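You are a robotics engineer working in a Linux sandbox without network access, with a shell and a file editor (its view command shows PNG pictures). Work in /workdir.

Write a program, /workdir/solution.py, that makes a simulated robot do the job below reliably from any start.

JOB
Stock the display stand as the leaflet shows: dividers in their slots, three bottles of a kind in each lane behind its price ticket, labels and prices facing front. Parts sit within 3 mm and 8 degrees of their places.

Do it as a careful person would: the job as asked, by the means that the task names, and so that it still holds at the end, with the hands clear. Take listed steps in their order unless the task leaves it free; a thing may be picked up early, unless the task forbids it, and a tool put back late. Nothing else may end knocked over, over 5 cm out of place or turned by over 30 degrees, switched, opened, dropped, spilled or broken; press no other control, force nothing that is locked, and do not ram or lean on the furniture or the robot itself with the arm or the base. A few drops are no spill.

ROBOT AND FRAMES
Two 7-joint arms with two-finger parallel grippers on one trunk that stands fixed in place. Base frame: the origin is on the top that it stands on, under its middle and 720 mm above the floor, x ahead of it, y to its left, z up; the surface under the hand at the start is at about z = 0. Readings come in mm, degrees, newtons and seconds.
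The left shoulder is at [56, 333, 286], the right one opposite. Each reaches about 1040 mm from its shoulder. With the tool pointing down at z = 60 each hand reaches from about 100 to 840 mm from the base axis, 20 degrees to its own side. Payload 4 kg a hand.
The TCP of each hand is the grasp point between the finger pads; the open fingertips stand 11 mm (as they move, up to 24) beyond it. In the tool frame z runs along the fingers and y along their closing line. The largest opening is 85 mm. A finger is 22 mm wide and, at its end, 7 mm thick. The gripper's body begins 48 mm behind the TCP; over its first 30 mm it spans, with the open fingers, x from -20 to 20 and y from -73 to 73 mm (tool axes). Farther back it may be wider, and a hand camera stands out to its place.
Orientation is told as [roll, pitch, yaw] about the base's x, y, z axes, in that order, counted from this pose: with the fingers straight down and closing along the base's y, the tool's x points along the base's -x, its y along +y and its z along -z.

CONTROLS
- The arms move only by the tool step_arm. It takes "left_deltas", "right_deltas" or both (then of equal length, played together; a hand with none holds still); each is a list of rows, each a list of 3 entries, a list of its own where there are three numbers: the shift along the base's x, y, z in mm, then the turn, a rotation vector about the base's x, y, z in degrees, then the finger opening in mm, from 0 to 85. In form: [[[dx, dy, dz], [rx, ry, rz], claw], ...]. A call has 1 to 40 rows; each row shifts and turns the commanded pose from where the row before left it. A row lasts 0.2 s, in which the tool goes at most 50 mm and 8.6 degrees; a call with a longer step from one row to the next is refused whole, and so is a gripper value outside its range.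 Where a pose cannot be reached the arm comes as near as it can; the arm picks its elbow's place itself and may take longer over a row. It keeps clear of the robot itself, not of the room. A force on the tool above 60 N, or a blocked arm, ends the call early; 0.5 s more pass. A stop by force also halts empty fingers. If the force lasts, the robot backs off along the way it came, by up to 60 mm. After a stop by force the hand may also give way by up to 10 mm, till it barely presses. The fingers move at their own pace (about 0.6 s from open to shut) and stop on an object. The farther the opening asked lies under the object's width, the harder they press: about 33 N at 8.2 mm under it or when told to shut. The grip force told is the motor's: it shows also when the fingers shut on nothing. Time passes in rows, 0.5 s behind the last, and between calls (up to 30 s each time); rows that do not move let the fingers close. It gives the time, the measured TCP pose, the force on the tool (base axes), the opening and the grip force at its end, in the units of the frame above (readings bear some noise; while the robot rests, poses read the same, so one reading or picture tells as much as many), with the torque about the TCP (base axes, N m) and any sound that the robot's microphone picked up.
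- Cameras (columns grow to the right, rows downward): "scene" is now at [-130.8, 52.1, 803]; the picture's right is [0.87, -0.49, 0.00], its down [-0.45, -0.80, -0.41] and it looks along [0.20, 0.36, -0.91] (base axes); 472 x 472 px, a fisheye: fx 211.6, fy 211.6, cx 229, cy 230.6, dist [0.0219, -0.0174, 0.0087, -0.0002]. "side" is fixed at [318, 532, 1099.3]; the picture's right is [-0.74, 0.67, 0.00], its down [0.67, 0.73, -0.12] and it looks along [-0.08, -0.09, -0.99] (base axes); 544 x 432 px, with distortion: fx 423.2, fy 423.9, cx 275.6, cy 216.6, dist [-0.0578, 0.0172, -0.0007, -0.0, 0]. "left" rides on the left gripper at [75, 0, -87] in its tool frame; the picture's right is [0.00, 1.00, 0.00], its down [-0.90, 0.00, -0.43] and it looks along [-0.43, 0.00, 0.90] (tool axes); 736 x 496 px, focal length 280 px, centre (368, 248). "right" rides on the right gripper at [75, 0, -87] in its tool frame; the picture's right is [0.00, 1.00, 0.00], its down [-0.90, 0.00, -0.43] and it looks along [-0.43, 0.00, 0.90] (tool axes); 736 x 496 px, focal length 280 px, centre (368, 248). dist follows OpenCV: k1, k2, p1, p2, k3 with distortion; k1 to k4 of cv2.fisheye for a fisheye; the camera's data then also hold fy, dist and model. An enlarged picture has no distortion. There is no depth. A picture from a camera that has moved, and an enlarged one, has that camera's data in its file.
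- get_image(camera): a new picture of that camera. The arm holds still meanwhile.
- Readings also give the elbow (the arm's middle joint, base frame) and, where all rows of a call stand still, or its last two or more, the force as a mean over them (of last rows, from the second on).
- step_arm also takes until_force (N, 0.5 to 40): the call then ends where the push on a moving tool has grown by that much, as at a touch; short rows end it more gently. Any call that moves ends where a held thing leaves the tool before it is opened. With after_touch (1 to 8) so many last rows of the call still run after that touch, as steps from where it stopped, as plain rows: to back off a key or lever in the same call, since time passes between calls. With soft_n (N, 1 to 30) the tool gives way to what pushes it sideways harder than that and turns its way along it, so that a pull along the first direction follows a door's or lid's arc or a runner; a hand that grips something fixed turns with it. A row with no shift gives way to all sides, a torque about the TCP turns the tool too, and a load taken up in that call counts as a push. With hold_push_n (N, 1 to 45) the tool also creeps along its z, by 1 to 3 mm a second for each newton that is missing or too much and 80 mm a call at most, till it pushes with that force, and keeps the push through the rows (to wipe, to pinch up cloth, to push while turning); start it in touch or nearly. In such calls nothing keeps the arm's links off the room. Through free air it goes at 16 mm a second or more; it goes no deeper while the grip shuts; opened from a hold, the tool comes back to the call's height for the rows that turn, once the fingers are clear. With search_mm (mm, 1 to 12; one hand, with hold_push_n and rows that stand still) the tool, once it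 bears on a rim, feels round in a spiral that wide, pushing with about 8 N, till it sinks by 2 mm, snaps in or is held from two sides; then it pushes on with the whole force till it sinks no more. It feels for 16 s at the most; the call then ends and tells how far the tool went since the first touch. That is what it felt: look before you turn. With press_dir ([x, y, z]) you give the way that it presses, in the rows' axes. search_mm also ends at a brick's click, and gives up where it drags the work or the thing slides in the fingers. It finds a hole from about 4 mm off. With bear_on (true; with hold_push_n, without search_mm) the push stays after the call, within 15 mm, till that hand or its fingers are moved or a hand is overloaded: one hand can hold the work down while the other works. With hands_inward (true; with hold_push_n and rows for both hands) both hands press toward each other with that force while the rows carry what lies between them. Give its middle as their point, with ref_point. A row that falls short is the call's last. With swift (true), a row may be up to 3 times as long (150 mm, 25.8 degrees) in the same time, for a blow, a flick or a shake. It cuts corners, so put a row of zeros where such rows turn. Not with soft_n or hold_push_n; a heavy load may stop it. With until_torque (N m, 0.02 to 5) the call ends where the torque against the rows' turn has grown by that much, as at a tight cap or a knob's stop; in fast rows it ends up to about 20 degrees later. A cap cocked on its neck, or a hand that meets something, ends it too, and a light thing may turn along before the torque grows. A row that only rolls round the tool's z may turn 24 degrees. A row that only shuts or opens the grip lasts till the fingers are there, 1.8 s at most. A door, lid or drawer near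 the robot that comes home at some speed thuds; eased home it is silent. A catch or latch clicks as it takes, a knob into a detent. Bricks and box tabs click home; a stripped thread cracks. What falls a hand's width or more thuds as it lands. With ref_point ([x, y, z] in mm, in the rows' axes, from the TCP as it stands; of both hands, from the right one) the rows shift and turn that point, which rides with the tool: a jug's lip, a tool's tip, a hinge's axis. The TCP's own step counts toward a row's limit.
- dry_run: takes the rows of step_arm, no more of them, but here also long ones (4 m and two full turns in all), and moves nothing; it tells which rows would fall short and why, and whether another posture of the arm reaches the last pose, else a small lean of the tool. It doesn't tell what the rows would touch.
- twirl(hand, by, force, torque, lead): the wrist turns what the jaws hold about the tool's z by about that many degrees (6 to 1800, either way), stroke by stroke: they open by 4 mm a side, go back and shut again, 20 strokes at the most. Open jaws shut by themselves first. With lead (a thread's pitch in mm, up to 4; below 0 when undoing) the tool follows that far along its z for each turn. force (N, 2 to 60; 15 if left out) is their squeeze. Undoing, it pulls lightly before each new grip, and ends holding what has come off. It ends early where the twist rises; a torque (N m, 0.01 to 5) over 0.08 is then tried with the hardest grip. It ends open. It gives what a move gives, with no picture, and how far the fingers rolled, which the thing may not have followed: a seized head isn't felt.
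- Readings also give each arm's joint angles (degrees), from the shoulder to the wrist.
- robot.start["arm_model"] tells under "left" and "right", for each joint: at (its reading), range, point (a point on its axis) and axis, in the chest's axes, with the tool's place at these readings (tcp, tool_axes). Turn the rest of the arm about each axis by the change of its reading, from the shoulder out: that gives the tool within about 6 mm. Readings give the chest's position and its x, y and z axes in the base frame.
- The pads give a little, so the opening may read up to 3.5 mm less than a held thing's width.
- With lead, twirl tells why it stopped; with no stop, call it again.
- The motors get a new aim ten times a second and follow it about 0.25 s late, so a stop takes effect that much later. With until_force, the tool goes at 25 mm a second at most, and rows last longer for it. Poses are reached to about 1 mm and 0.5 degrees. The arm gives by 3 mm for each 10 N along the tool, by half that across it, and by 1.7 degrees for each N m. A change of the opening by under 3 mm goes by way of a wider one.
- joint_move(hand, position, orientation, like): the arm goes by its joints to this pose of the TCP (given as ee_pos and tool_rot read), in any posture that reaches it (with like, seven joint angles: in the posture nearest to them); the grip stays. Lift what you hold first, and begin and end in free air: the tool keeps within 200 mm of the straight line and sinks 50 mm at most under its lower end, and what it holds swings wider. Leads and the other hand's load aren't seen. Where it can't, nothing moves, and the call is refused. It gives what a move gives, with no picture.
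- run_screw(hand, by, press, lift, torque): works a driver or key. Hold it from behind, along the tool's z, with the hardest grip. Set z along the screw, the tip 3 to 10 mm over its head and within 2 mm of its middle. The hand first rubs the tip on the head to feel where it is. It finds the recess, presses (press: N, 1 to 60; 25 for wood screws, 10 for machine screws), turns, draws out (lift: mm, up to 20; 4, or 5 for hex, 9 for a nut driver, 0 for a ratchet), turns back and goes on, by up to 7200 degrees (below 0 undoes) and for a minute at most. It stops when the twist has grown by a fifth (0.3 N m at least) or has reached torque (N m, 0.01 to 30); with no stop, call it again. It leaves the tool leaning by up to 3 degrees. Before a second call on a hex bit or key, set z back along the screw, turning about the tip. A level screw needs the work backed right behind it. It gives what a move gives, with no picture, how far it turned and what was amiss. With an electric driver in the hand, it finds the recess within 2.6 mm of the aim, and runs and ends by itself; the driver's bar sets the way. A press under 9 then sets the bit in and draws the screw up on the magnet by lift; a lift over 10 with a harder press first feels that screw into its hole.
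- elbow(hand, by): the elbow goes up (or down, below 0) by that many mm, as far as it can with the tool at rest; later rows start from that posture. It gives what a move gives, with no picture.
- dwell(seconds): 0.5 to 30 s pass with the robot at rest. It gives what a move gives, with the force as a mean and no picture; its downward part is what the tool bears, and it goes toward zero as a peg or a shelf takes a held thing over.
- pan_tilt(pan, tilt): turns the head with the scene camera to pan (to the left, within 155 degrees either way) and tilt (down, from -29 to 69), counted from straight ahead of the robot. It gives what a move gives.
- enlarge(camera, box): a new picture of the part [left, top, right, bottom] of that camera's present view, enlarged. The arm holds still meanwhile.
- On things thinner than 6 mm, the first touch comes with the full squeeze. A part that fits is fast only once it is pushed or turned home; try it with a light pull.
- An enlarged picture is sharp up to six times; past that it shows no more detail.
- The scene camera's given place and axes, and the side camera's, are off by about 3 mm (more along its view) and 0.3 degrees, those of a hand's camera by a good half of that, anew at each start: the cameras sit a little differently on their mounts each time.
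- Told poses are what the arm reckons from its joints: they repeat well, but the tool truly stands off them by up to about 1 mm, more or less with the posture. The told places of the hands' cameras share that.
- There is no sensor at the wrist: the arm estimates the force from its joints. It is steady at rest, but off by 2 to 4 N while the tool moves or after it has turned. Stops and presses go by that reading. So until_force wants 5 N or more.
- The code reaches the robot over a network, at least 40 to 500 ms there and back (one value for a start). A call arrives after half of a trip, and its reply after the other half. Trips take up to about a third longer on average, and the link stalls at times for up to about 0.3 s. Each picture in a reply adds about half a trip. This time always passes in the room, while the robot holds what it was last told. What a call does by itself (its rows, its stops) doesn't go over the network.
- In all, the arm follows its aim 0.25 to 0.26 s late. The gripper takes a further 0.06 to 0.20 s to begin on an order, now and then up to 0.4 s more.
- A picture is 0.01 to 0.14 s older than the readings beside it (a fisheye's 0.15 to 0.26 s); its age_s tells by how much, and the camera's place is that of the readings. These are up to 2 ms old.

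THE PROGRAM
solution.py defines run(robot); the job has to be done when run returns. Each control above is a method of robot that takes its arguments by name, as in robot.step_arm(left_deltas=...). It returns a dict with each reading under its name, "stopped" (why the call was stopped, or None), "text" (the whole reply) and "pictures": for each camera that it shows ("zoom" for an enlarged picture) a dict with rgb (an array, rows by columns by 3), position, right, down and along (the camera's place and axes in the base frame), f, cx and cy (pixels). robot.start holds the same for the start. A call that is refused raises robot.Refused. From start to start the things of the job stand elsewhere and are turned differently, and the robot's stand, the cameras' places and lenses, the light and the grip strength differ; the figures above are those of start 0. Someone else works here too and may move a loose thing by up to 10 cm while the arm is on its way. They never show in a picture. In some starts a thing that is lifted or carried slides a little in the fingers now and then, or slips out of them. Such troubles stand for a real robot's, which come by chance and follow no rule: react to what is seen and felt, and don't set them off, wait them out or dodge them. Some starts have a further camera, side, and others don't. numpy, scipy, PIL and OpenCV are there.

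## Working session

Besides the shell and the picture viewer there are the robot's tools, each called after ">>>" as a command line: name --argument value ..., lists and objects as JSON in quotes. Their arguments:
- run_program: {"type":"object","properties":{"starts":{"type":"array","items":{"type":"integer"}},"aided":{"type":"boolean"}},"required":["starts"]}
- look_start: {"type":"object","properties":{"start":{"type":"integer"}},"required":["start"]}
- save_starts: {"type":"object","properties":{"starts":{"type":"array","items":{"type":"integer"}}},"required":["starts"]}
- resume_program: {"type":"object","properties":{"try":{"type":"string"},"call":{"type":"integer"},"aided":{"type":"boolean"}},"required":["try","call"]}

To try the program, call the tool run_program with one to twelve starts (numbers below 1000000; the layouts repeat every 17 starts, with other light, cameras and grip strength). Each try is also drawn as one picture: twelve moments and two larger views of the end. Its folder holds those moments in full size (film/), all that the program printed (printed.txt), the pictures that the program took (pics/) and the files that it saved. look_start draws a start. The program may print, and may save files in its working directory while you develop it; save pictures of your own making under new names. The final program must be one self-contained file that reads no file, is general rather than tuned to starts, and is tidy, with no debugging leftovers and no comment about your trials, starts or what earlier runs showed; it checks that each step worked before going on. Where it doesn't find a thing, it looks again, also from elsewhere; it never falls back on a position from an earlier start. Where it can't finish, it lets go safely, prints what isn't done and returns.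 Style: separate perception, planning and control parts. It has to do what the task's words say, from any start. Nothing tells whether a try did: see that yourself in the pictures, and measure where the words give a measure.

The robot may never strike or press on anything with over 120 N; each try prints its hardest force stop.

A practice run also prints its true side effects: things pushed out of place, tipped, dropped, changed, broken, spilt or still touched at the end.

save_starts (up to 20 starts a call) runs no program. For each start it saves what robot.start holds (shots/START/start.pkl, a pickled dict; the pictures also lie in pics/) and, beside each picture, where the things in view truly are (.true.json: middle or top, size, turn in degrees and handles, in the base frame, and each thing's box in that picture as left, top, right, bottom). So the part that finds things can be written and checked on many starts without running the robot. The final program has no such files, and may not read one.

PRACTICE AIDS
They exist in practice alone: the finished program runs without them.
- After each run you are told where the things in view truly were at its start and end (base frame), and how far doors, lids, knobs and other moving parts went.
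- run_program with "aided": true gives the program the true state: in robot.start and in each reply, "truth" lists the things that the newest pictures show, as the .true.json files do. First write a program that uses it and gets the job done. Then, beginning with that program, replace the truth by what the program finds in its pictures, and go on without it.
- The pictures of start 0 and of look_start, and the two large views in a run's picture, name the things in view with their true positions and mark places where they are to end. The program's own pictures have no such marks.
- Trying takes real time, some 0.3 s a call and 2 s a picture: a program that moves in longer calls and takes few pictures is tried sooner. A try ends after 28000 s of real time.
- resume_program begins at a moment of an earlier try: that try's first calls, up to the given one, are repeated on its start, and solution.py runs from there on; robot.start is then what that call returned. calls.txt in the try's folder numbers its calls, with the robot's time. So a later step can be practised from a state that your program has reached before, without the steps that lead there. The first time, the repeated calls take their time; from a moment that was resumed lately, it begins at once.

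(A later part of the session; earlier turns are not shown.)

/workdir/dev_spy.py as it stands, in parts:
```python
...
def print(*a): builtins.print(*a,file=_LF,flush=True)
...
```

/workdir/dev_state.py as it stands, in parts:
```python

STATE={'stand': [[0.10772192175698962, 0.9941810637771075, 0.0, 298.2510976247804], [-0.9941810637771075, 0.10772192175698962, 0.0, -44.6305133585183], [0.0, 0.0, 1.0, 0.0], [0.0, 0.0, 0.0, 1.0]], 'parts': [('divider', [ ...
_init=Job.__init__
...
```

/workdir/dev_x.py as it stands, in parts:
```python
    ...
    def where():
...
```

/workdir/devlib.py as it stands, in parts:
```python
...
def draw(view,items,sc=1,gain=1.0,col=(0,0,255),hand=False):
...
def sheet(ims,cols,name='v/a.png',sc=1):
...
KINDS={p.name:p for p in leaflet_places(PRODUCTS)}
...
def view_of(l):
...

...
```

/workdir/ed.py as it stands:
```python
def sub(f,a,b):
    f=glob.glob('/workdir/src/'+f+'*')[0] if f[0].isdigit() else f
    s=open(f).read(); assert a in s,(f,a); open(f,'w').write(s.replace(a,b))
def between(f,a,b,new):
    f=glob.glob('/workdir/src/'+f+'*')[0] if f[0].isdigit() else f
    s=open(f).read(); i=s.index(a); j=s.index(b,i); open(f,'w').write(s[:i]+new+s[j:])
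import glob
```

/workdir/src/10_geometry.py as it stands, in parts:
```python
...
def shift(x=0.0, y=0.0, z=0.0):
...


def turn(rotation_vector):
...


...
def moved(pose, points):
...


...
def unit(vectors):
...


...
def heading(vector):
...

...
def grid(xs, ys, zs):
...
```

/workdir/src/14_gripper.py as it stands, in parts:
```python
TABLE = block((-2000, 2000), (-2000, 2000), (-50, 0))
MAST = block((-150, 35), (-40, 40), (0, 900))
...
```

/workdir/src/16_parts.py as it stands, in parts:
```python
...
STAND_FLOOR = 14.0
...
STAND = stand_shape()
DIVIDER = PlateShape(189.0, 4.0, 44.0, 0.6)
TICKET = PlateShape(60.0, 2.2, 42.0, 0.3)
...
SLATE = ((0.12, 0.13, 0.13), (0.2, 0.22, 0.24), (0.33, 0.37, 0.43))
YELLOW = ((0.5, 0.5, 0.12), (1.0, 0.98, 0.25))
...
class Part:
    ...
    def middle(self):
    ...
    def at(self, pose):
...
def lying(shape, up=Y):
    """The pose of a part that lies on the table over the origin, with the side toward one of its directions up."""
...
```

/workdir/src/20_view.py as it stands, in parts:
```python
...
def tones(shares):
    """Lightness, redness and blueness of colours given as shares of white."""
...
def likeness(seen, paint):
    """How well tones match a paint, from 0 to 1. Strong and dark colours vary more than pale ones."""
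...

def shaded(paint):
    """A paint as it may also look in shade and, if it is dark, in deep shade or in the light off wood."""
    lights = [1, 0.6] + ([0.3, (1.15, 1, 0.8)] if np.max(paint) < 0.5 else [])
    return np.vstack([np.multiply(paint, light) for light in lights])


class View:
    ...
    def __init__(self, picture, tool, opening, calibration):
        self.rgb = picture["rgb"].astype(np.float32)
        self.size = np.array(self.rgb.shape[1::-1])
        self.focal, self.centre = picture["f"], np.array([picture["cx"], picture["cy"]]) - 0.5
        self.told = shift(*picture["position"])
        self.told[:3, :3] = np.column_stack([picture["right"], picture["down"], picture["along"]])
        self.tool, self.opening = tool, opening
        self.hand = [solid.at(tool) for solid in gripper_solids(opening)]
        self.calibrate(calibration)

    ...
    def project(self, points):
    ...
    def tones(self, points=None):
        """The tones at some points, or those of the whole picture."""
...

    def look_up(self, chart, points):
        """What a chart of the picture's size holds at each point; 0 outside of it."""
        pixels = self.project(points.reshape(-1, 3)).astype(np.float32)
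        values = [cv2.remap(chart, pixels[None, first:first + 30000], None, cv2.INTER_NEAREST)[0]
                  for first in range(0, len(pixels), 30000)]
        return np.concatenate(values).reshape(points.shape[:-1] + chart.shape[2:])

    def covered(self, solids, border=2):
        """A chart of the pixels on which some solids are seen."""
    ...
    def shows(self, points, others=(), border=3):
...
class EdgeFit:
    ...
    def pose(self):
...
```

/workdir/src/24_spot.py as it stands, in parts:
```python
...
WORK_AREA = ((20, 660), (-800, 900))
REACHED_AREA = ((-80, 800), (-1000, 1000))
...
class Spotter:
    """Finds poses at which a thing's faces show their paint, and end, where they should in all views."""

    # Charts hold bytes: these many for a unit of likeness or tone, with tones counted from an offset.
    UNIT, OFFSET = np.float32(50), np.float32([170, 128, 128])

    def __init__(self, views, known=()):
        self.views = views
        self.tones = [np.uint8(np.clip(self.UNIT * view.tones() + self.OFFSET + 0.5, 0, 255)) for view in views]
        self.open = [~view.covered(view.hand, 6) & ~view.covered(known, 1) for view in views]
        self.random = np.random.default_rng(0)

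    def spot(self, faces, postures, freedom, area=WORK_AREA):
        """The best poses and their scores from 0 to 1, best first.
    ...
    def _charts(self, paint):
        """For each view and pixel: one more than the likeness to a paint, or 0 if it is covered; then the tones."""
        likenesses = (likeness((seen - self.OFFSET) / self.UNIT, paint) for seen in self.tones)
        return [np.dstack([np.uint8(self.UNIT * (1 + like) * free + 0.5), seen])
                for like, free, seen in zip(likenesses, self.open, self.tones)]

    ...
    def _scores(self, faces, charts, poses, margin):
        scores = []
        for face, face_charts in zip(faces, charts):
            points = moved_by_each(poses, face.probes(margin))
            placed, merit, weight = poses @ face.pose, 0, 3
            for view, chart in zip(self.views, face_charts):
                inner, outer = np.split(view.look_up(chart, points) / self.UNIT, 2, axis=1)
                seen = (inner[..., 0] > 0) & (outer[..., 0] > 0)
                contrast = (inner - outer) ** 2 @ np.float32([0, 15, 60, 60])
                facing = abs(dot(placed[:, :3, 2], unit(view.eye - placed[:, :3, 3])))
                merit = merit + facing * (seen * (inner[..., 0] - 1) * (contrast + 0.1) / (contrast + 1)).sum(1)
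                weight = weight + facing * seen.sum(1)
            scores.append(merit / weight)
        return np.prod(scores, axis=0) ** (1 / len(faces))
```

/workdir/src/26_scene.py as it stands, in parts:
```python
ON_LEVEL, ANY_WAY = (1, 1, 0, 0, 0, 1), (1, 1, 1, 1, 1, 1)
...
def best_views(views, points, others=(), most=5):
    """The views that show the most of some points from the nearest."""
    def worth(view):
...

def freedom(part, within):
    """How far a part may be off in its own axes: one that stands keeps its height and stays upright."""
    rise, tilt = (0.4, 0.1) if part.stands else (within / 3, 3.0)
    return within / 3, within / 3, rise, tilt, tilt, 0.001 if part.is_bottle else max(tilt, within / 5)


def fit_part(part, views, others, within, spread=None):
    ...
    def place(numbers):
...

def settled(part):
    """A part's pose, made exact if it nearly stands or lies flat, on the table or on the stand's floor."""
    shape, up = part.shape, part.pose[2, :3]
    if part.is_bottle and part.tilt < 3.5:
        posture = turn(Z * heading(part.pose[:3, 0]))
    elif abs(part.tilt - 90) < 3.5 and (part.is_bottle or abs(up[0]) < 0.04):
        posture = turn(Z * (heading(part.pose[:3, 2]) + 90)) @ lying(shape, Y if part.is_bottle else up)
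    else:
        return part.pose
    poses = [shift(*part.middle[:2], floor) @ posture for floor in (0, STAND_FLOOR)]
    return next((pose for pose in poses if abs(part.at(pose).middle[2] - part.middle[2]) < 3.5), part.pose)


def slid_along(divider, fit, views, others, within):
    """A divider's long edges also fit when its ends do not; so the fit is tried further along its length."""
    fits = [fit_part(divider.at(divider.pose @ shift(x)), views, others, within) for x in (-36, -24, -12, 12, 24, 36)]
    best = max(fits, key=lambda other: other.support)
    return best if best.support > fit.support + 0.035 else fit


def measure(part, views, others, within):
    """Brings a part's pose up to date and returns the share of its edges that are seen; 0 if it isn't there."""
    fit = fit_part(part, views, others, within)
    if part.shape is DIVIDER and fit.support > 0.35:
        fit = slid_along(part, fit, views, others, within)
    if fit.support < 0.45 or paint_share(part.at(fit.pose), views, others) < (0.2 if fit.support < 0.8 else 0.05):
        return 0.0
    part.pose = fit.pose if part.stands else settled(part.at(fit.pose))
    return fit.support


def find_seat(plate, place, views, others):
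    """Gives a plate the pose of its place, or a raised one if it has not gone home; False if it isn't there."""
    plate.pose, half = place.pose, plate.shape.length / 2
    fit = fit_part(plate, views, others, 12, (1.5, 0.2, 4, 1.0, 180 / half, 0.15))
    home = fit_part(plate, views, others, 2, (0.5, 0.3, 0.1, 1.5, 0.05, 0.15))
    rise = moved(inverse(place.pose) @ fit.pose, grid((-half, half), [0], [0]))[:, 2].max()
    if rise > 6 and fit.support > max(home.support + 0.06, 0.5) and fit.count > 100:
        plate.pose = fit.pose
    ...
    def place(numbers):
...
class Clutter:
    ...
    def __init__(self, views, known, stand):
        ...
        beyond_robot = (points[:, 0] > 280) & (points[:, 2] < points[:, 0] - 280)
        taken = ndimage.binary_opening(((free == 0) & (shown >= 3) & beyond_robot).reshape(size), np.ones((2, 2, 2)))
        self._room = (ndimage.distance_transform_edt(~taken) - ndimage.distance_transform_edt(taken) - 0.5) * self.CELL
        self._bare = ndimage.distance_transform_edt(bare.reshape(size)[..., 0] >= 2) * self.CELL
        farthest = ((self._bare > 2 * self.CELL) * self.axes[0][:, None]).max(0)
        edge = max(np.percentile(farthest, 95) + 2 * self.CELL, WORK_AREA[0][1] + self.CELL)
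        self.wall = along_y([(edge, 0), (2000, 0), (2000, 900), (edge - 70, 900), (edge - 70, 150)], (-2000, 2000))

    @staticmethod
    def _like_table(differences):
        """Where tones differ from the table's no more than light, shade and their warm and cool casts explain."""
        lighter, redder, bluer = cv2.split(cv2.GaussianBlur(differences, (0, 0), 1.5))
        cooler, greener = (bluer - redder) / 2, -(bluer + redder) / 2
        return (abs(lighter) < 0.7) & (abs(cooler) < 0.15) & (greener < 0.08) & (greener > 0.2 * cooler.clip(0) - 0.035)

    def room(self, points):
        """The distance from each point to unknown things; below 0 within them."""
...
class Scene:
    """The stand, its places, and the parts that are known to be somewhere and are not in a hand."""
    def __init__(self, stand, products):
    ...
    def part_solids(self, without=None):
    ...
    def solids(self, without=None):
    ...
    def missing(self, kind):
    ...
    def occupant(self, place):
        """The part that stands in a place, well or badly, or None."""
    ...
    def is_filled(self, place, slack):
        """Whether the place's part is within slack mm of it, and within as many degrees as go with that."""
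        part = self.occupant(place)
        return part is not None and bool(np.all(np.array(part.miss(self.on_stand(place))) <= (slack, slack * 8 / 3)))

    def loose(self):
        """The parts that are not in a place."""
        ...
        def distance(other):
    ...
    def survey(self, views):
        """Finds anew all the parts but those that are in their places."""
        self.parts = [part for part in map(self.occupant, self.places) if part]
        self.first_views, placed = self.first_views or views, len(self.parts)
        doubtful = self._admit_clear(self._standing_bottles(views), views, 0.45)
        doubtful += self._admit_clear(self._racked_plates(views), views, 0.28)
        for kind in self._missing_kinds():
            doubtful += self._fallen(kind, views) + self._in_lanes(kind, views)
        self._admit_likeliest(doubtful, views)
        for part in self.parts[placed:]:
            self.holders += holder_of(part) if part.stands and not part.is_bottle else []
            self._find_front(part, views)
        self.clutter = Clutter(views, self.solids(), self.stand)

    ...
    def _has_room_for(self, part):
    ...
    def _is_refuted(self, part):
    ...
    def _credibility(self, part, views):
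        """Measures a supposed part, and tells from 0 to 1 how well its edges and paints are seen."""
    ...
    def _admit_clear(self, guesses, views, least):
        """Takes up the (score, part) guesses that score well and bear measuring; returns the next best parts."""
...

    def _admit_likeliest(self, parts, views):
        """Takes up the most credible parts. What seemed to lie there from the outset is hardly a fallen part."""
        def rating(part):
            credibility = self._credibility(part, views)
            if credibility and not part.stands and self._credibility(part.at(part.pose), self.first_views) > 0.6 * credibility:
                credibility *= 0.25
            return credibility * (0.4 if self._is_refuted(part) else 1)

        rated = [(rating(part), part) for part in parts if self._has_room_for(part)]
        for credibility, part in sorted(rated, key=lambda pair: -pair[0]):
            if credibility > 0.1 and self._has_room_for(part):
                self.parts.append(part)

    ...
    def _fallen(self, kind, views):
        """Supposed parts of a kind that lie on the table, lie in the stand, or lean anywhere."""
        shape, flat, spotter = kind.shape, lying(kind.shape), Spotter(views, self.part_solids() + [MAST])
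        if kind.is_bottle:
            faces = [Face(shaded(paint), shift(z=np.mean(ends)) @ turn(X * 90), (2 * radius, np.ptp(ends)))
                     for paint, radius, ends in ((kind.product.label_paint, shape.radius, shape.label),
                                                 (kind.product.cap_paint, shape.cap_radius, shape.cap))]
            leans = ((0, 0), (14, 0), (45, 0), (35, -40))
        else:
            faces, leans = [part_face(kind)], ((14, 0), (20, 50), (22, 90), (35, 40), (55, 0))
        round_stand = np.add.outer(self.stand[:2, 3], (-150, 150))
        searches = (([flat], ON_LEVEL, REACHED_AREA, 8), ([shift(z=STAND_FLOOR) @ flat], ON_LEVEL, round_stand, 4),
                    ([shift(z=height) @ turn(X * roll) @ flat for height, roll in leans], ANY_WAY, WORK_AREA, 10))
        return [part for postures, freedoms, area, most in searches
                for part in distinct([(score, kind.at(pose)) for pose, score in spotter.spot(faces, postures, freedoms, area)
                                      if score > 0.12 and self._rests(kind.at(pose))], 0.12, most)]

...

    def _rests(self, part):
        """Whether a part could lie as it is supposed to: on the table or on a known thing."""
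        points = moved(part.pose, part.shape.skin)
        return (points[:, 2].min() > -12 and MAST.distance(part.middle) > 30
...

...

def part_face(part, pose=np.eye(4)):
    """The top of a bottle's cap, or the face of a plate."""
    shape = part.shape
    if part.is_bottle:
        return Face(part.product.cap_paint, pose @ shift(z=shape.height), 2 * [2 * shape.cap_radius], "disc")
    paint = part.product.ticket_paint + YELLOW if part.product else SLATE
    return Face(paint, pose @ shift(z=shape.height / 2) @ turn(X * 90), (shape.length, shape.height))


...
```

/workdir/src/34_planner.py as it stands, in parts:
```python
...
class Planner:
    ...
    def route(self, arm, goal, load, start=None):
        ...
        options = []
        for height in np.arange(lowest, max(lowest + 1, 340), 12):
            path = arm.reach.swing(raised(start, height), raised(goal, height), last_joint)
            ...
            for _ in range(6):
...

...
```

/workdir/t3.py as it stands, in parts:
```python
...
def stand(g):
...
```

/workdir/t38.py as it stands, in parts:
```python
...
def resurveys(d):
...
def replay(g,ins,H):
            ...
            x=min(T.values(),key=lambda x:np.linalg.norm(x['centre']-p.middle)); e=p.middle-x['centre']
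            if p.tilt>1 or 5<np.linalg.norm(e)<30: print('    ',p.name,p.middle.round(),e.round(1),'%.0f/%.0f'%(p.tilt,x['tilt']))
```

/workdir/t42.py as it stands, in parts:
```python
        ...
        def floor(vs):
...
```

View /workdir/v/a.png

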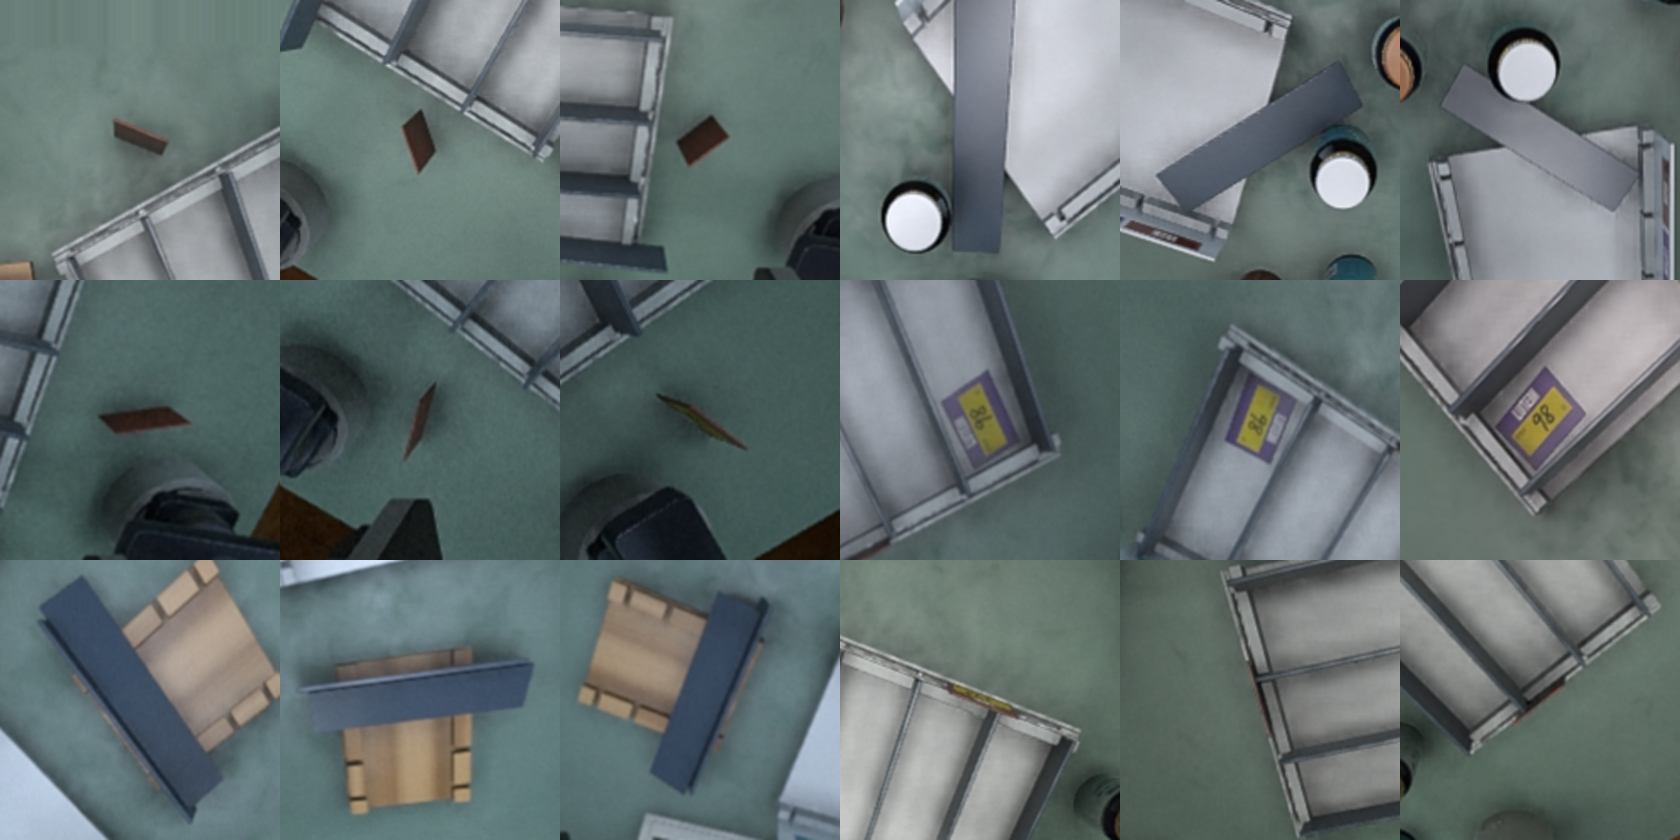

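```bash
cd /workdir && python3 - <<'E'
exec(open('ed.py').read())
# settled
between('26','def settled(part):','def measure(part, views','''def settled(part):
    """A part's pose, made exact if it nearly stands or lies flat, on the table or on the stand's floor."""
    shape, (length, normal, height) = part.shape, part.pose[:3, :3].T
    if part.is_bottle and part.tilt < 3.5:
        posture = turn(Z * heading(length))
    elif part.is_bottle and abs(part.tilt - 90) < 3.5:
        posture = turn(Z * (heading(height) + 90)) @ lying(shape)
    elif abs(part.tilt - 90) < 3.5 and abs(length[2]) < 0.04:
        posture = turn(Z * heading(length)) @ lying(shape, Y * normal[2])
    else:
        return part.pose
    poses = [shift(*part.middle[:2], floor) @ posture for floor in (0, STAND_FLOOR)]
    return next((pose for pose in poses if abs(part.at(pose).middle[2] - part.middle[2]) < 3.5), part.pose)


def slide_to_rims(plate, views, others):
    """A shift in a plate's plane that is clearly needed for its paint to end at its rims.

    An edge fit can be content with two opposite rims, or take the print for the other two.
    """
    half, paint = np.array([plate.shape.length, 0, plate.shape.height]) / 2, shaded(ground_paint(plate))
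    slides, total = np.arange(-40.0, 41), np.zeros(3)
    for along, across in ((X, Z), (Z, X)):
        marks = np.multiply.outer(half @ along + np.array([-3, 3]), (-1, 1))[..., None] + slides
        points = moved(plate.pose, half * Z + marks[..., None, None] * along + np.outer(np.linspace(-0.7, 0.7, 5), half * across))
        merit, weight = 0, 1
        for view in views:
            inner, outer = view.tones(points)
            seen = view.shows(points, others).all(0) * abs(unit(view.eye - plate.middle) @ plate.pose[:3, 1])
            merit = merit + (seen * likeness(inner, paint) * contrast_of(inner, outer)).sum((0, 2))
            weight = weight + seen.sum((0, 2))
        merit = ndimage.uniform_filter1d(merit / weight, 3)
        if merit.max() > 2 * merit[abs(slides) < 3].max() + 0.1:
            total += slides[merit.argmax()] * along
    return total


''')
sub('26','''    if part.shape is DIVIDER and fit.support > 0.35:
        fit = slid_along(part, fit, views, others, within)
''','''    slide = np.zeros(3) if part.is_bottle or fit.support < 0.3 else slide_to_rims(part.at(fit.pose), views, others)
    if slide.any():
        fit = max(fit, fit_part(part.at(fit.pose @ shift(*slide)), views, others, within), key=lambda fit: fit.support)
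''')
sub('26','''def part_face(part''','''def ground_paint(plate):
    return plate.product.ticket_paint if plate.product else SLATE


def part_face(part''')
sub('26','''    paint = part.product.ticket_paint + YELLOW if part.product else SLATE
''','''    paint = ground_paint(part) + (YELLOW if part.product else ())
''')
sub('20','''def shaded(paint):''','''def contrast_of(first, second):
    """How clearly tones differ, from 0.1 to 1."""
    difference = (first - second) ** 2 @ np.float32([15, 60, 60])
    return (difference + 0.1) / (difference + 1)


def shaded(paint):''')
sub('24','''                contrast = (inner - outer) ** 2 @ np.float32([0, 15, 60, 60])
''','')
sub('24','(contrast + 0.1) / (contrast + 1)','contrast_of(inner[..., 1:], outer[..., 1:])')
sub('20','''    def look_up(self, chart''','''    def unchanged(self, earlier_views):
        """A chart of the pixels that an earlier view from the same pose, if there is one, showed alike."""
        marks = moved(self.pose, grid((-200, 200), (-200, 200), [450]))
        for earlier in earlier_views:
            if earlier is not self and abs(earlier.project(marks) - self.project(marks)).max() < 15:
                warp = cv2.getPerspectiveTransform(np.float32(earlier.project(marks)), np.float32(self.project(marks)))
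                before, now = cv2.warpPerspective(earlier.tones(), warp, self.size), self.tones()
                now -= np.median((now - before)[::4, ::4], axis=(0, 1))
                excess = np.maximum(now - cv2.dilate(before, None), cv2.erode(before, None) - now)
                return cv2.erode(np.uint8((excess < (0.15, 0.07, 0.07)).all(-1)), None) > 0
        return np.zeros(self.rgb.shape[:2], bool)

    def look_up(self, chart''')
sub('24','''    """Finds poses at which a thing's faces show their paint, and end, where they should in all views."""
''','''    """Finds poses at which a thing's faces show their paint, and end, where they should in all views.

    Known solids are left out, and paint that earlier views showed in the same place counts for little.
    """
''')
sub('24','def __init__(self, views, known=()):','def __init__(self, views, known=(), earlier_views=()):')
sub('24','''        self.random = np''','''        self.worth = [np.where(view.unchanged(earlier_views), 0.3, 1).astype(np.float16) for view in views]
        self.random = np''')
sub('24','''(likeness((seen - self.OFFSET) / self.UNIT, paint) for seen in self.tones)''','''(likeness((seen - self.OFFSET) / self.UNIT, paint) * worth for seen, worth in zip(self.tones, self.worth))''')
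sub('26','Spotter(views, self.part_solids() + [MAST])','Spotter(views, self.part_solids() + [MAST], self.first_views)')
between('26','''            leans = ((0, 0), (14, 0)''','''        return [part for postures''','''            leans = [shift(z=height) @ turn(X * roll) @ flat for height, roll in ((0, 0), (14, 0), (45, 0), (35, -40))]
        else:
            faces = [part_face(kind)]
            leans = [shift(z=height) @ turn(tip) @ flat for height in (20, 35, 55)
                     for tip in (0 * X, 30 * X, 60 * X, 90 * X, 45 * Y, 90 * Y)[:4 if shape is DIVIDER else 6]]
        round_stand = np.add.outer(self.stand[:2, 3], (-150, 150))
        searches = (([flat], ON_LEVEL, REACHED_AREA, 8), ([shift(z=STAND_FLOOR) @ flat], ON_LEVEL, round_stand, 4),
                    (leans, ANY_WAY, WORK_AREA, 10))
''')
sub('26','''    rise, tilt = (0.4, 0.1) if part.stands else (within / 3, 3.0)
    return within / 3, within / 3, rise, tilt, tilt, 0.001 if part.is_bottle else max(tilt, within / 5)
''','''    rise, tilt = (0.4, 0.1) if part.stands else (within / 3, 4.5 if part.shape is TICKET else 3.0)
    return within / 3, within / 3, rise, tilt, tilt, 0.001 if part.is_bottle else max(tilt, within / 5)
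''')
sub('26','''        """Whether the place's part is within slack mm of it, and within as many degrees as go with that."""
        part = self.occupant(place)
''','''        """Whether a plate is home in its place, or a bottle within slack mm and as many degrees as go with that."""
        part, slack = self.occupant(place), slack if place.is_bottle else 0.5
''')
sub('34','max(lowest + 1, 340), 12)','max(lowest + 150, 340), 12)')
E
cat > t53.py <<'E'
# verbose replay of re-surveys for plates
import sys; sys.argv[0]='x'; exec(open('t38.py').read())
_c=Scene._credibility; R=[]
def c(s,p,v):
    m=p.middle; r=_c(s,p,v)
    if v is not s.first_views: R.append((r,p,m))
    return r
Scene._credibility=c
for a in sys.argv[1:]:
    d,*ks=a.split(':'); out,H=resurveys('runs/'+d.replace('_','_start'))
    for k in map(int,ks) if ks else range(len(out)):
        t=time.time(); R.clear(); V,sc=replay(*out[k],H); T={}
        if os.environ.get('I'): V+=[view_of(l) for l in out[k][1][:3] if 'inspect' in l['tag']]
        sc.survey(V)
        for v in V:
            for x in v.l['truth'] or []: T[x['name'],tuple(np.round(np.array(x['centre'])/20))]=x
        print(d,k,'%.0fs'%(time.time()-t),'missing',[n for n,p in KINDS.items() if sc.missing(p)],'TRUE',[(x['name'][:12],x['centre'],x['tilt']) for x in T.values() if x['tilt']>4])
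        n=0
        for r,p,m in sorted(R,key=lambda x:-x[0]):
            x=min(T.values(),key=lambda x:np.linalg.norm(x['centre']-p.middle)); e=p.middle-x['centre']
            if p.tilt<1 and x['tilt']<4 and (np.linalg.norm(e)<4 or p.name=='lutein bottle'): continue
            n+=1
            if n<=int(os.environ.get('N',3)) or p in sc.parts: print('  ','*' if p in sc.parts else ' ','%.2f'%r,p.name,p.middle.round(),e.round(1),'%.0f/%.0f'%(p.tilt,x['tilt']),flush=True)
E
(python3 t53.py 025_201:0 025_202:0 025_203:0:1 > /tmp/a.txt 2>&1 & python3 t53.py 025_205:2 025_206:1 025_207:0 025_209:2 > /tmp/b.txt 2>&1; wait; cat /tmp/a.txt /tmp/b.txt)
```

```text
025_201 0 43s missing [] TRUE [('price ticket', [159.0, -73.0, 30.0], 90)]
   * 0.48 iron ticket [159. -73.  30.] [-0.1 -0.4  0. ] 90/90
     0.44 iron ticket [158. -73.  29.] [-0.6 -0.3 -1.1] 90/90
     0.35 iron ticket [162. -74.  34.] [ 3.1 -1.2  4.2] 90/90
025_202 0 54s missing [] TRUE [('lane divider', [339.0, 66.0, 16.0], 98)]
   * 0.55 divider [339.  64.   2.] [ -0.   -1.6 -14. ] 90/98
     0.51 divider [340.  66.  14.] [ 0.8  0.2 -2.3] 85/98
     0.51 divider [340.  66.  14.] [ 0.8  0.2 -2. ] 82/98
025_203 0 39s missing [] TRUE [('price ticket', [55.0, -85.0, 21.0], 180)]
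   * 0.52 iron ticket [ 53. -85.  21.] [-1.8 -0.2 -0.3] 1/180
     0.35 iron ticket [ 61. -84.  33.] [ 5.8  1.1 11.9] 92/180
     0.30 iron ticket [ 44. -89.  34.] [-10.6  -4.4  12.6] 89/180
025_203 1 47s missing [] TRUE [('price ticket', [117.0, -25.0, 1.0], 90)]
   * 0.45 iron ticket [148. -29.   1.] [31.1 -3.9  0.2] 90/90
     0.43 iron ticket [158. -23.   2.] [41.3  1.6  1.1] 87/90
     0.42 iron ticket [116. -26.  -1.] [-1.  -1.1 -2.1] 88/90
025_205 2 39s missing [] TRUE [('price ticket', [297.0, 16.0, 15.0], 90)]
   * 0.35 lutein ticket [289.  17.  15.] [-7.9  0.6  0. ] 67/90
     0.35 lutein ticket [303.  10.  23.] [ 6.2 -6.1  7.7] 99/90
     0.31 lutein ticket [ 421. -915.   -0.] [ 270.9 -774.7  -29.3] 90/0
025_206 1 45s missing [] TRUE [('price ticket', [143.0, 217.0, 1.0], 90)]
   * 0.47 lutein ticket [111. 208.   1.] [-32.1  -9.2   0.1] 90/90
     0.47 lutein ticket [111. 208.  -1.] [-32.1  -9.   -2.4] 99/90
     0.46 lutein ticket [111. 207.   2.] [-31.6 -10.    0.7] 92/90
025_207 0 40s missing ['divider'] TRUE [('lane divider', [370.0, 145.0, 30.0], 8), ('lane divider', [378.0, 123.0, 29.0], 63)]
   * 0.37 divider [371. 144.  30.] [ 1.3 -1.3 -0.2] 0/8
     0.00 divider [-39.  -0.  30.] [-172.9  -91.     1. ] 0/0
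     0.00 divider [-70.  -7.  30.] [-204.3  -97.6    1. ] 0/0
025_209 2 61s missing [] TRUE [('price ticket', [197.0, 186.0, 43.0], 12)]
     0.36 fish oil ticket [ 421. -778.   20.] [ 233.5 -655.8   -9.1] 92/4
     0.32 iron ticket [ 430. -788.   19.] [ 242.8 -666.   -10. ] 147/4
     0.31 iron ticket [ 424. -817.   -4.] [ 236.9 -695.   -32.9] 92/4
   * 0.23 fish oil ticket [ 188. -122.   29.] [ 0.5 -0.5 -0. ] 0/4
   * 0.22 iron ticket [ 427. -788.   27.] [ 239.6 -666.2   -1.9] 27/4
```

```bash
cd /workdir && cat >> t53.py <<'E'
        if os.environ.get('D'):
            for p in [p for p in sc.loose() if p.tilt>1]:
                for v in best_views(V,moved(p.pose,p.shape.core),sc.solids(p)):
                    c0=(v.project(p.middle)+.5)*3; s=3*(p.shape.length*.5+40)*v.focal/np.linalg.norm(v.eye-p.middle)
                    IMS.append(cv2.resize(cv2.getRectSubPix(draw(v,[(p.shape,p.pose)],3),(int(2*s),int(2*s)),tuple(map(float,c0))),(260,260),interpolation=cv2.INTER_CUBIC))
if IMS: sheet(IMS,5)
E
sed -i 's/^_c=Scene._credibility; R=\[\]/_c=Scene._credibility; R=[]; IMS=[]/' t53.py; N=0 D=1 python3 t53.py 025_203:1 025_206:1 025_205:2 025_202:0
```

```text
025_203 1 32s missing [] TRUE [('price ticket', [117.0, -25.0, 1.0], 90)]
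   * 0.45 iron ticket [148. -29.   1.] [31.1 -3.9  0.2] 90/90
025_206 1 29s missing [] TRUE [('price ticket', [143.0, 217.0, 1.0], 90)]
   * 0.47 lutein ticket [111. 208.   1.] [-32.1  -9.2   0.1] 90/90
025_205 2 24s missing [] TRUE [('price ticket', [297.0, 16.0, 15.0], 90)]
   * 0.35 lutein ticket [289.  17.  15.] [-7.9  0.6  0. ] 67/90
025_202 0 33s missing [] TRUE [('lane divider', [339.0, 66.0, 16.0], 98)]
   * 0.55 divider [339.  64.   2.] [ -0.   -1.6 -14. ] 90/98
```

View /workdir/v/a.png

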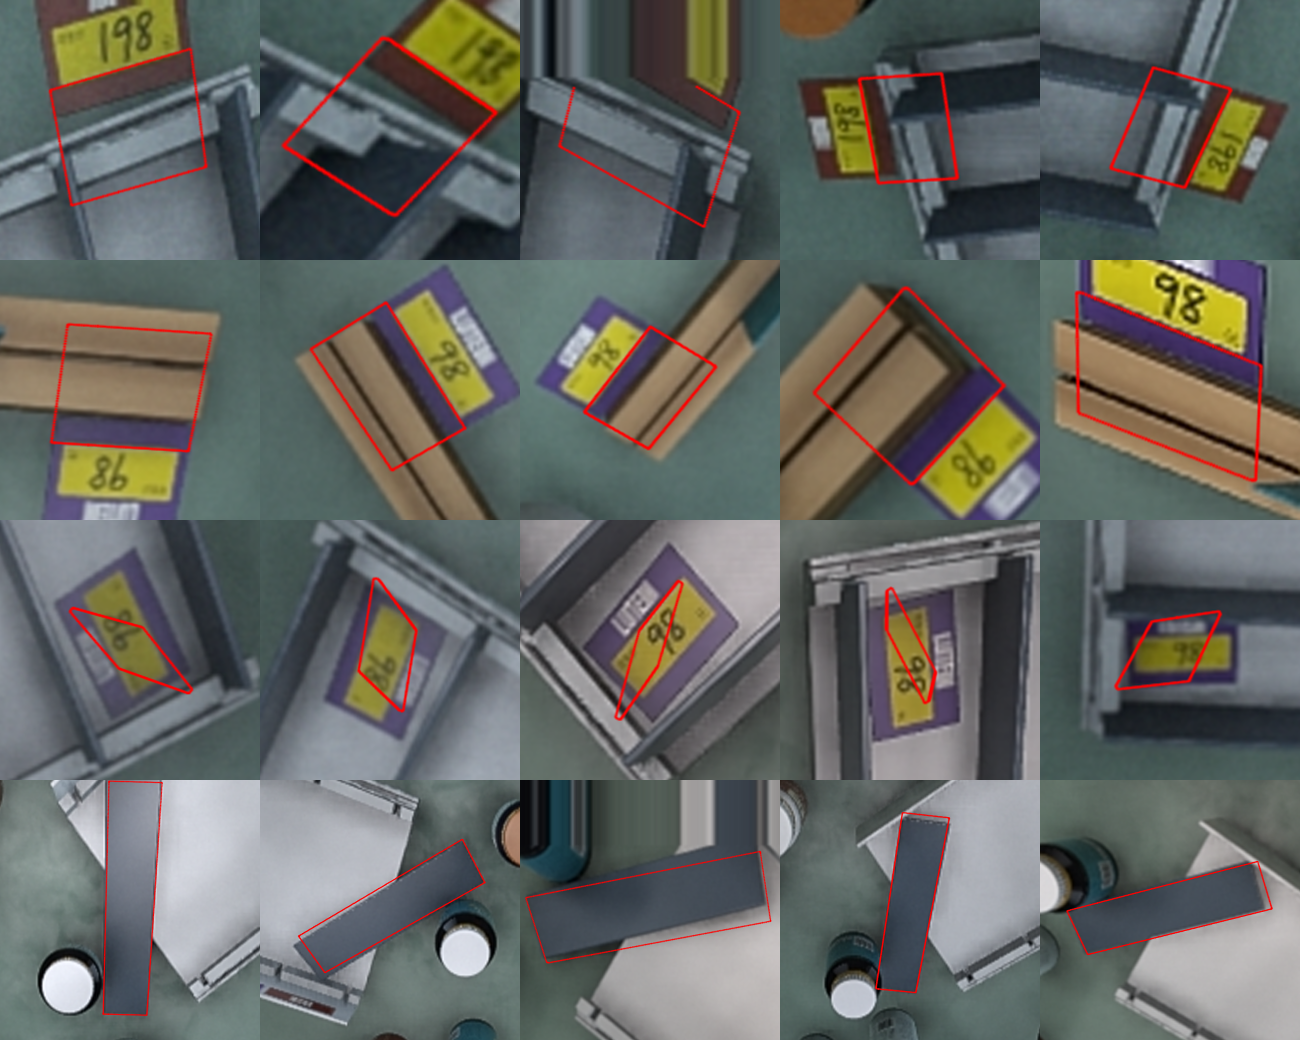

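```bash
cd /workdir && python3 - <<'E'
exec(open('ed.py').read())
between('20','    def unchanged(self','    def look_up','''    def compare(self, earlier_views):
        """Charts the pixels that an earlier view from the same pose, if there is one, showed alike."""
        marks = moved(self.pose, grid((-200, 200), (-200, 200), [450]))
        for earlier in earlier_views:
            if earlier is not self and abs(earlier.project(marks) - self.project(marks)).max() < 15:
                warp = cv2.getPerspectiveTransform(np.float32(earlier.project(marks)), np.float32(self.project(marks)))
                before, now = cv2.warpPerspective(earlier.tones(), warp, self.size), self.tones()
                now -= np.median((now - before)[::4, ::4], axis=(0, 1))
                excess = np.maximum(now - cv2.dilate(before, None), cv2.erode(before, None) - now)
                self.unchanged = cv2.erode(np.uint8((excess < (0.15, 0.07, 0.07)).all(-1)), None)

''')
sub('20','''        self.tool, self.opening = tool, opening
''','''        self.tool, self.opening = tool, opening
        self.unchanged = np.zeros(self.rgb.shape[:2], np.uint8)
''')
sub('24','Known solids are left out, and paint that earlier views showed in the same place counts for little.','Known solids are left out, and paint in unchanged parts of the views loses a share of its worth.')
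sub('24','def __init__(self, views, known=(), earlier_views=()):\n        self.views = views\n','def __init__(self, views, known=(), loss=0.0):\n        self.views, self.loss = views, np.float32(loss)\n')
sub('24','''        self.worth = [np.where(view.unchanged(earlier_views), 0.3, 1).astype(np.float16) for view in views]
''','')
between('24','        likenesses = (','    @staticmethod','''        charts = []
        for view, seen, free in zip(self.views, self.tones, self.open):
            like = likeness((seen - self.OFFSET) / self.UNIT, paint) * (1 - self.loss * view.unchanged)
            charts.append(np.dstack([np.uint8(self.UNIT * (1 + like) * free + 0.5), seen]))
        return charts

''')
sub('26','[MAST], self.first_views)','[MAST], 0.7)')
sub('26','''        doubtful = self._admit_clear(self._standing''','''        for view in views:
            view.compare(self.first_views)
        doubtful = self._admit_clear(self._standing''')
between('26','''        def rating(part):''','''        rated = [''','''        def rating(part):
            credibility = self._credibility(part, views) * (0.4 if self._is_refuted(part) else 1)
            if credibility and not part.is_bottle:
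                credibility *= 1 - halo_share(part, views, self.part_solids())
            if credibility and not part.stands:
                credibility *= (1 - 0.9 * unchanged_share(part, views)) * (self._depth(part) < 4)
            return credibility

''')
sub('26','''    def _rests(self, part):''','''    def _depth(self, part):
        """How deep a supposed part sticks in the stand or in a holder."""
        points = moved(part.pose, part.shape.skin)
        return -np.percentile(np.min([solid.distance(points) for solid in STAND.at(self.stand) + self.holders], axis=0), 10)

    def _rests(self, part):''')
sub('26','''def freedom(part''','''def halo_share(plate, views, parts):
    """How much of a plate's paint is seen just outside its outline, where no other part is."""
    rings = [view.rgb[view.covered(plate.solids, 5) & ~view.covered(plate.solids + parts + view.hand)] / view.white
             for view in best_views(views, moved(plate.pose, plate.shape.core))]
    return likeness(tones(np.vstack(rings + [np.ones(3)])), part_face(plate).paint).mean()


def unchanged_share(part, views):
    """How much of a part lies in unchanged parts of the views that could be compared with earlier ones."""
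    points = moved(part.pose, part.shape.core)
    return np.mean(np.hstack([0] + [view.look_up(view.unchanged, points)[view.shows(points)] for view in views if view.unchanged.any()]))


def freedom(part''')
sub('26','''(1 - 0.9 * unchanged_share(part, views)) * (self._depth(part) < 4)''','''(1 - 0.9 * unchanged_share(part, views)) * (1 - self._sunk_share(part)) ** 3''')
between('26','    def _depth(','    def _rests','''    def _sunk_share(self, part):
        """How much of a supposed part would stick in the table, the stand or a holder."""
        points = moved(part.pose, part.shape.core) + 2 * Z
        return np.mean(np.min([solid.distance(points) for solid in [TABLE, *STAND.at(self.stand), *self.holders]], axis=0) < 0)

''')
sub('26','''        def rating(part):
            credibility = self._credibility(part, views) * (0.4 if self._is_refuted(part) else 1)
            if credibility and not part.is_bottle:
                credibility *= 1 - halo_share(part, views, self.part_solids())
            if credibility and not part.stands:
                credibility *= (1 - 0.9 * unchanged_share(part, views)) * (1 - self._sunk_share(part)) ** 3
            return credibility

        rated = [(rating(part), part)''','''        rated = [(self._likelihood(part, views), part)''')
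sub('26','''    def _admit_likeliest(self, parts, views):
        """Takes up the most credible parts. What seemed to lie there from the outset is hardly a fallen part."""
''','''    def _likelihood(self, part, views):
        """A stricter credibility. What seemed to lie there from the outset is hardly a fallen part."""
        likelihood = self._credibility(part, views) * (0.4 if self._is_refuted(part) else 1)
        if likelihood and not part.is_bottle:
            likelihood *= 1 - halo_share(part, views, self.part_solids())
        if likelihood and not part.stands:
            likelihood *= (1 - 0.9 * unchanged_share(part, views)) * (1 - self._sunk_share(part)) ** 3
        return likelihood

    def _admit_likeliest(self, parts, views):
''')
sub('t53.py','''_c=Scene._credibility;''','''_c=Scene._likelihood;''')
sub('t53.py','''Scene._credibility=c''','''Scene._likelihood=c''')
E
export I=1; (python3 t53.py 025_201:0 025_202:0 025_203:0:1 > /tmp/a.txt 2>&1 & python3 t53.py 025_205:2 025_206:1 025_207:0 025_209:2 > /tmp/b.txt 2>&1; wait; cat /tmp/a.txt /tmp/b.txt)
```

```text
025_201 0 46s missing [] TRUE [('price ticket', [159.0, -73.0, 30.0], 90)]
   * 0.46 iron ticket [158. -73.  28.] [-0.9 -0.4 -1.6] 91/90
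     0.46 iron ticket [158. -73.  28.] [-0.8 -0.3 -1.7] 91/90
     0.45 iron ticket [159. -73.  29.] [-0.3 -0.2 -0.6] 90/90
025_202 0 50s missing [] TRUE [('lane divider', [339.0, 66.0, 16.0], 98)]
   * 0.42 divider [340.  66.  14.] [ 1.   0.2 -1.7] 83/98
     0.41 divider [340.  66.  15.] [ 1.1 -0.2 -1. ] 95/98
     0.41 divider [340.  66.  15.] [ 1.1 -0.2 -0.7] 86/98
025_203 0 47s missing [] TRUE [('price ticket', [55.0, -85.0, 21.0], 180)]
   * 0.52 iron ticket [ 53. -85.  23.] [-1.9 -0.4  2.4] 0/180
     0.52 iron ticket [ 53. -85.  21.] [-1.9 -0.2 -0.4] 180/180
     0.52 iron ticket [ 53. -85.  23.] [-1.8 -0.4  2.3] 180/180
025_203 1 55s missing [] TRUE [('price ticket', [117.0, -25.0, 1.0], 90)]
   * 0.46 iron ticket [116. -25.   1.] [-0.9 -0.5  0.1] 90/90
     0.45 iron ticket [115. -25.   0.] [-1.6 -0.3 -0.5] 86/90
     0.35 iron ticket [115. -25.   1.] [-1.6  0.3  0.1] 90/90
025_205 2 39s missing [] TRUE [('price ticket', [297.0, 16.0, 15.0], 90)]
   * 0.33 lutein ticket [297.  16.  15.] [-0.2 -0.   0.1] 90/90
     0.15 lutein ticket [297.   8.  27.] [ 0.2 -7.9 11.9] 83/90
     0.05 lutein ticket [301.  18.  15.] [4.2 1.8 0.1] 85/90
025_206 1 49s missing [] TRUE [('price ticket', [143.0, 217.0, 1.0], 90)]
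   * 0.45 lutein ticket [143. 217.   1.] [-0.5  0.4  0.1] 90/90
     0.45 lutein ticket [143. 217.   1.] [-0.5  0.4  0.1] 90/90
     0.37 lutein ticket [142. 217.   9.] [-1.1 -0.4  8. ] 75/90
025_207 0 46s missing ['divider'] TRUE [('lane divider', [370.0, 145.0, 30.0], 8), ('lane divider', [378.0, 123.0, 29.0], 63)]
     0.00 divider [-59. -13.  30.] [-193.3 -104.     1. ] 0/0
     0.00 divider [ 23. -28.  30.] [-143.5  -37.5    1. ] 0/0
     0.00 divider [370. 122.  30.] [-7.5 -1.4  1. ] 0/63
025_209 2 64s missing [] TRUE [('price ticket', [197.0, 186.0, 43.0], 12)]
   * 0.23 fish oil ticket [ 191. -122.   29.] [ 3.6  0.4 -0.2] 0/4
   * 0.11 iron ticket [ 419. -774.   23.] [ 231.7 -652.5   -6.4] 88/4
     0.09 iron ticket [ 432. -806.    2.] [ 244.8 -684.   -27.3] 99/4
```

```bash
cd /workdir
cat > t54.py <<'E'
import sys; sys.argv[0]='x'; exec(open('t38.py').read())
a,name,P=sys.argv[1],sys.argv[2],np.array(sys.argv[3].split(','),float)
d,k=a.split(':'); out,H=resurveys('runs/'+d.replace('_','_start')); k=int(k); V,sc=replay(*out[k],H); V+=[view_of(l) for l in out[k][1][:3] if 'inspect' in l['tag']]
_s=Spotter.spot; K=KINDS[name]
def spot(s,f,p,*a):
    r=_s(s,f,p,*a)
    if s.loss:
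        print('search',len(p),[('%.2f'%x,K.at(q).middle.round().tolist(),round(K.at(q).tilt)) for q,x in r[:2]],'\n    near',[('%.2f'%x,K.at(q).middle.round().tolist(),round(K.at(q).tilt),bool(sc._has_room_for(K.at(q)))) for q,x in r if np.linalg.norm(K.at(q).middle-P)<25][:4])
    return r
Spotter.spot=spot
sc.survey(V)
ims=[]
for v in best_views(V,P+grid((-30,30),(-30,30),(-20,20)),most=12):
    c=v.project(P); s=110*v.focal/np.linalg.norm(v.eye-P); im=v.rgb[...,::-1].astype(np.uint8)
    l=np.uint8(np.dstack([v.unchanged*120,likeness(v.tones(),part_face(K).paint)*255,v.unchanged*0]))
    ims.append(np.vstack([cv2.resize(cv2.getRectSubPix(i,(int(2*s),int(2*s)),tuple(map(float,c))),(220,220),interpolation=cv2.INTER_CUBIC) for i in (im,l)]))
sheet(ims,6,'v/%s.png'%sys.argv[4])
E
python3 t54.py 025_207:0 divider 378,123,29 b > /tmp/b.txt 2>&1 & python3 t54.py 025_209:2 "iron ticket" 197,186,43 a; wait; cat /tmp/b.txt
```

```text
search 1 [('0.18', [439.0, -800.0, 1.0], 90), ('0.16', [440.0, -800.0, 1.0], 90)] 
    near []
search 1 [('0.08', [202.0, 191.0, 15.0], 90), ('0.08', [193.0, 186.0, 15.0], 90)] 
    near []
search 18 [('0.27', [197.0, 186.0, 44.0], 166), ('0.26', [197.0, 188.0, 44.0], 167)] 
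    near [('0.27', [197.0, 186.0, 44.0], 166, False), ('0.26', [197.0, 188.0, 44.0], 167, False), ('0.24', [198.0, 187.0, 43.0], 163, False), ('0.22', [203.0, 190.0, 28.0], 163, False)]
search 1 [('0.18', [440.0, -801.0, 1.0], 90), ('0.18', [439.0, -800.0, 1.0], 90)] 
    near []
search 1 [('0.07', [237.0, 314.0, 15.0], 90), ('0.07', [236.0, 314.0, 15.0], 90)] 
    near []
search 18 [('0.26', [342.0, -793.0, 16.0], 88), ('0.23', [423.0, -785.0, 18.0], 89)] 
    near []
search 1 [('0.28', [377.0, 130.0, 2.0], 90), ('0.27', [377.0, 129.0, 2.0], 90)] 
    near []
search 1 [('0.16', [349.0, 201.0, 16.0], 90), ('0.15', [305.0, 203.0, 16.0], 90)] 
    near []
search 12 [('0.47', [379.0, 125.0, 23.0], 116), ('0.47', [379.0, 124.0, 26.0], 130)] 
    near [('0.47', [379.0, 125.0, 23.0], 116, False), ('0.47', [379.0, 124.0, 26.0], 130, True), ('0.47', [377.0, 126.0, 25.0], 71, False), ('0.46', [380.0, 126.0, 25.0], 107, False)]
```

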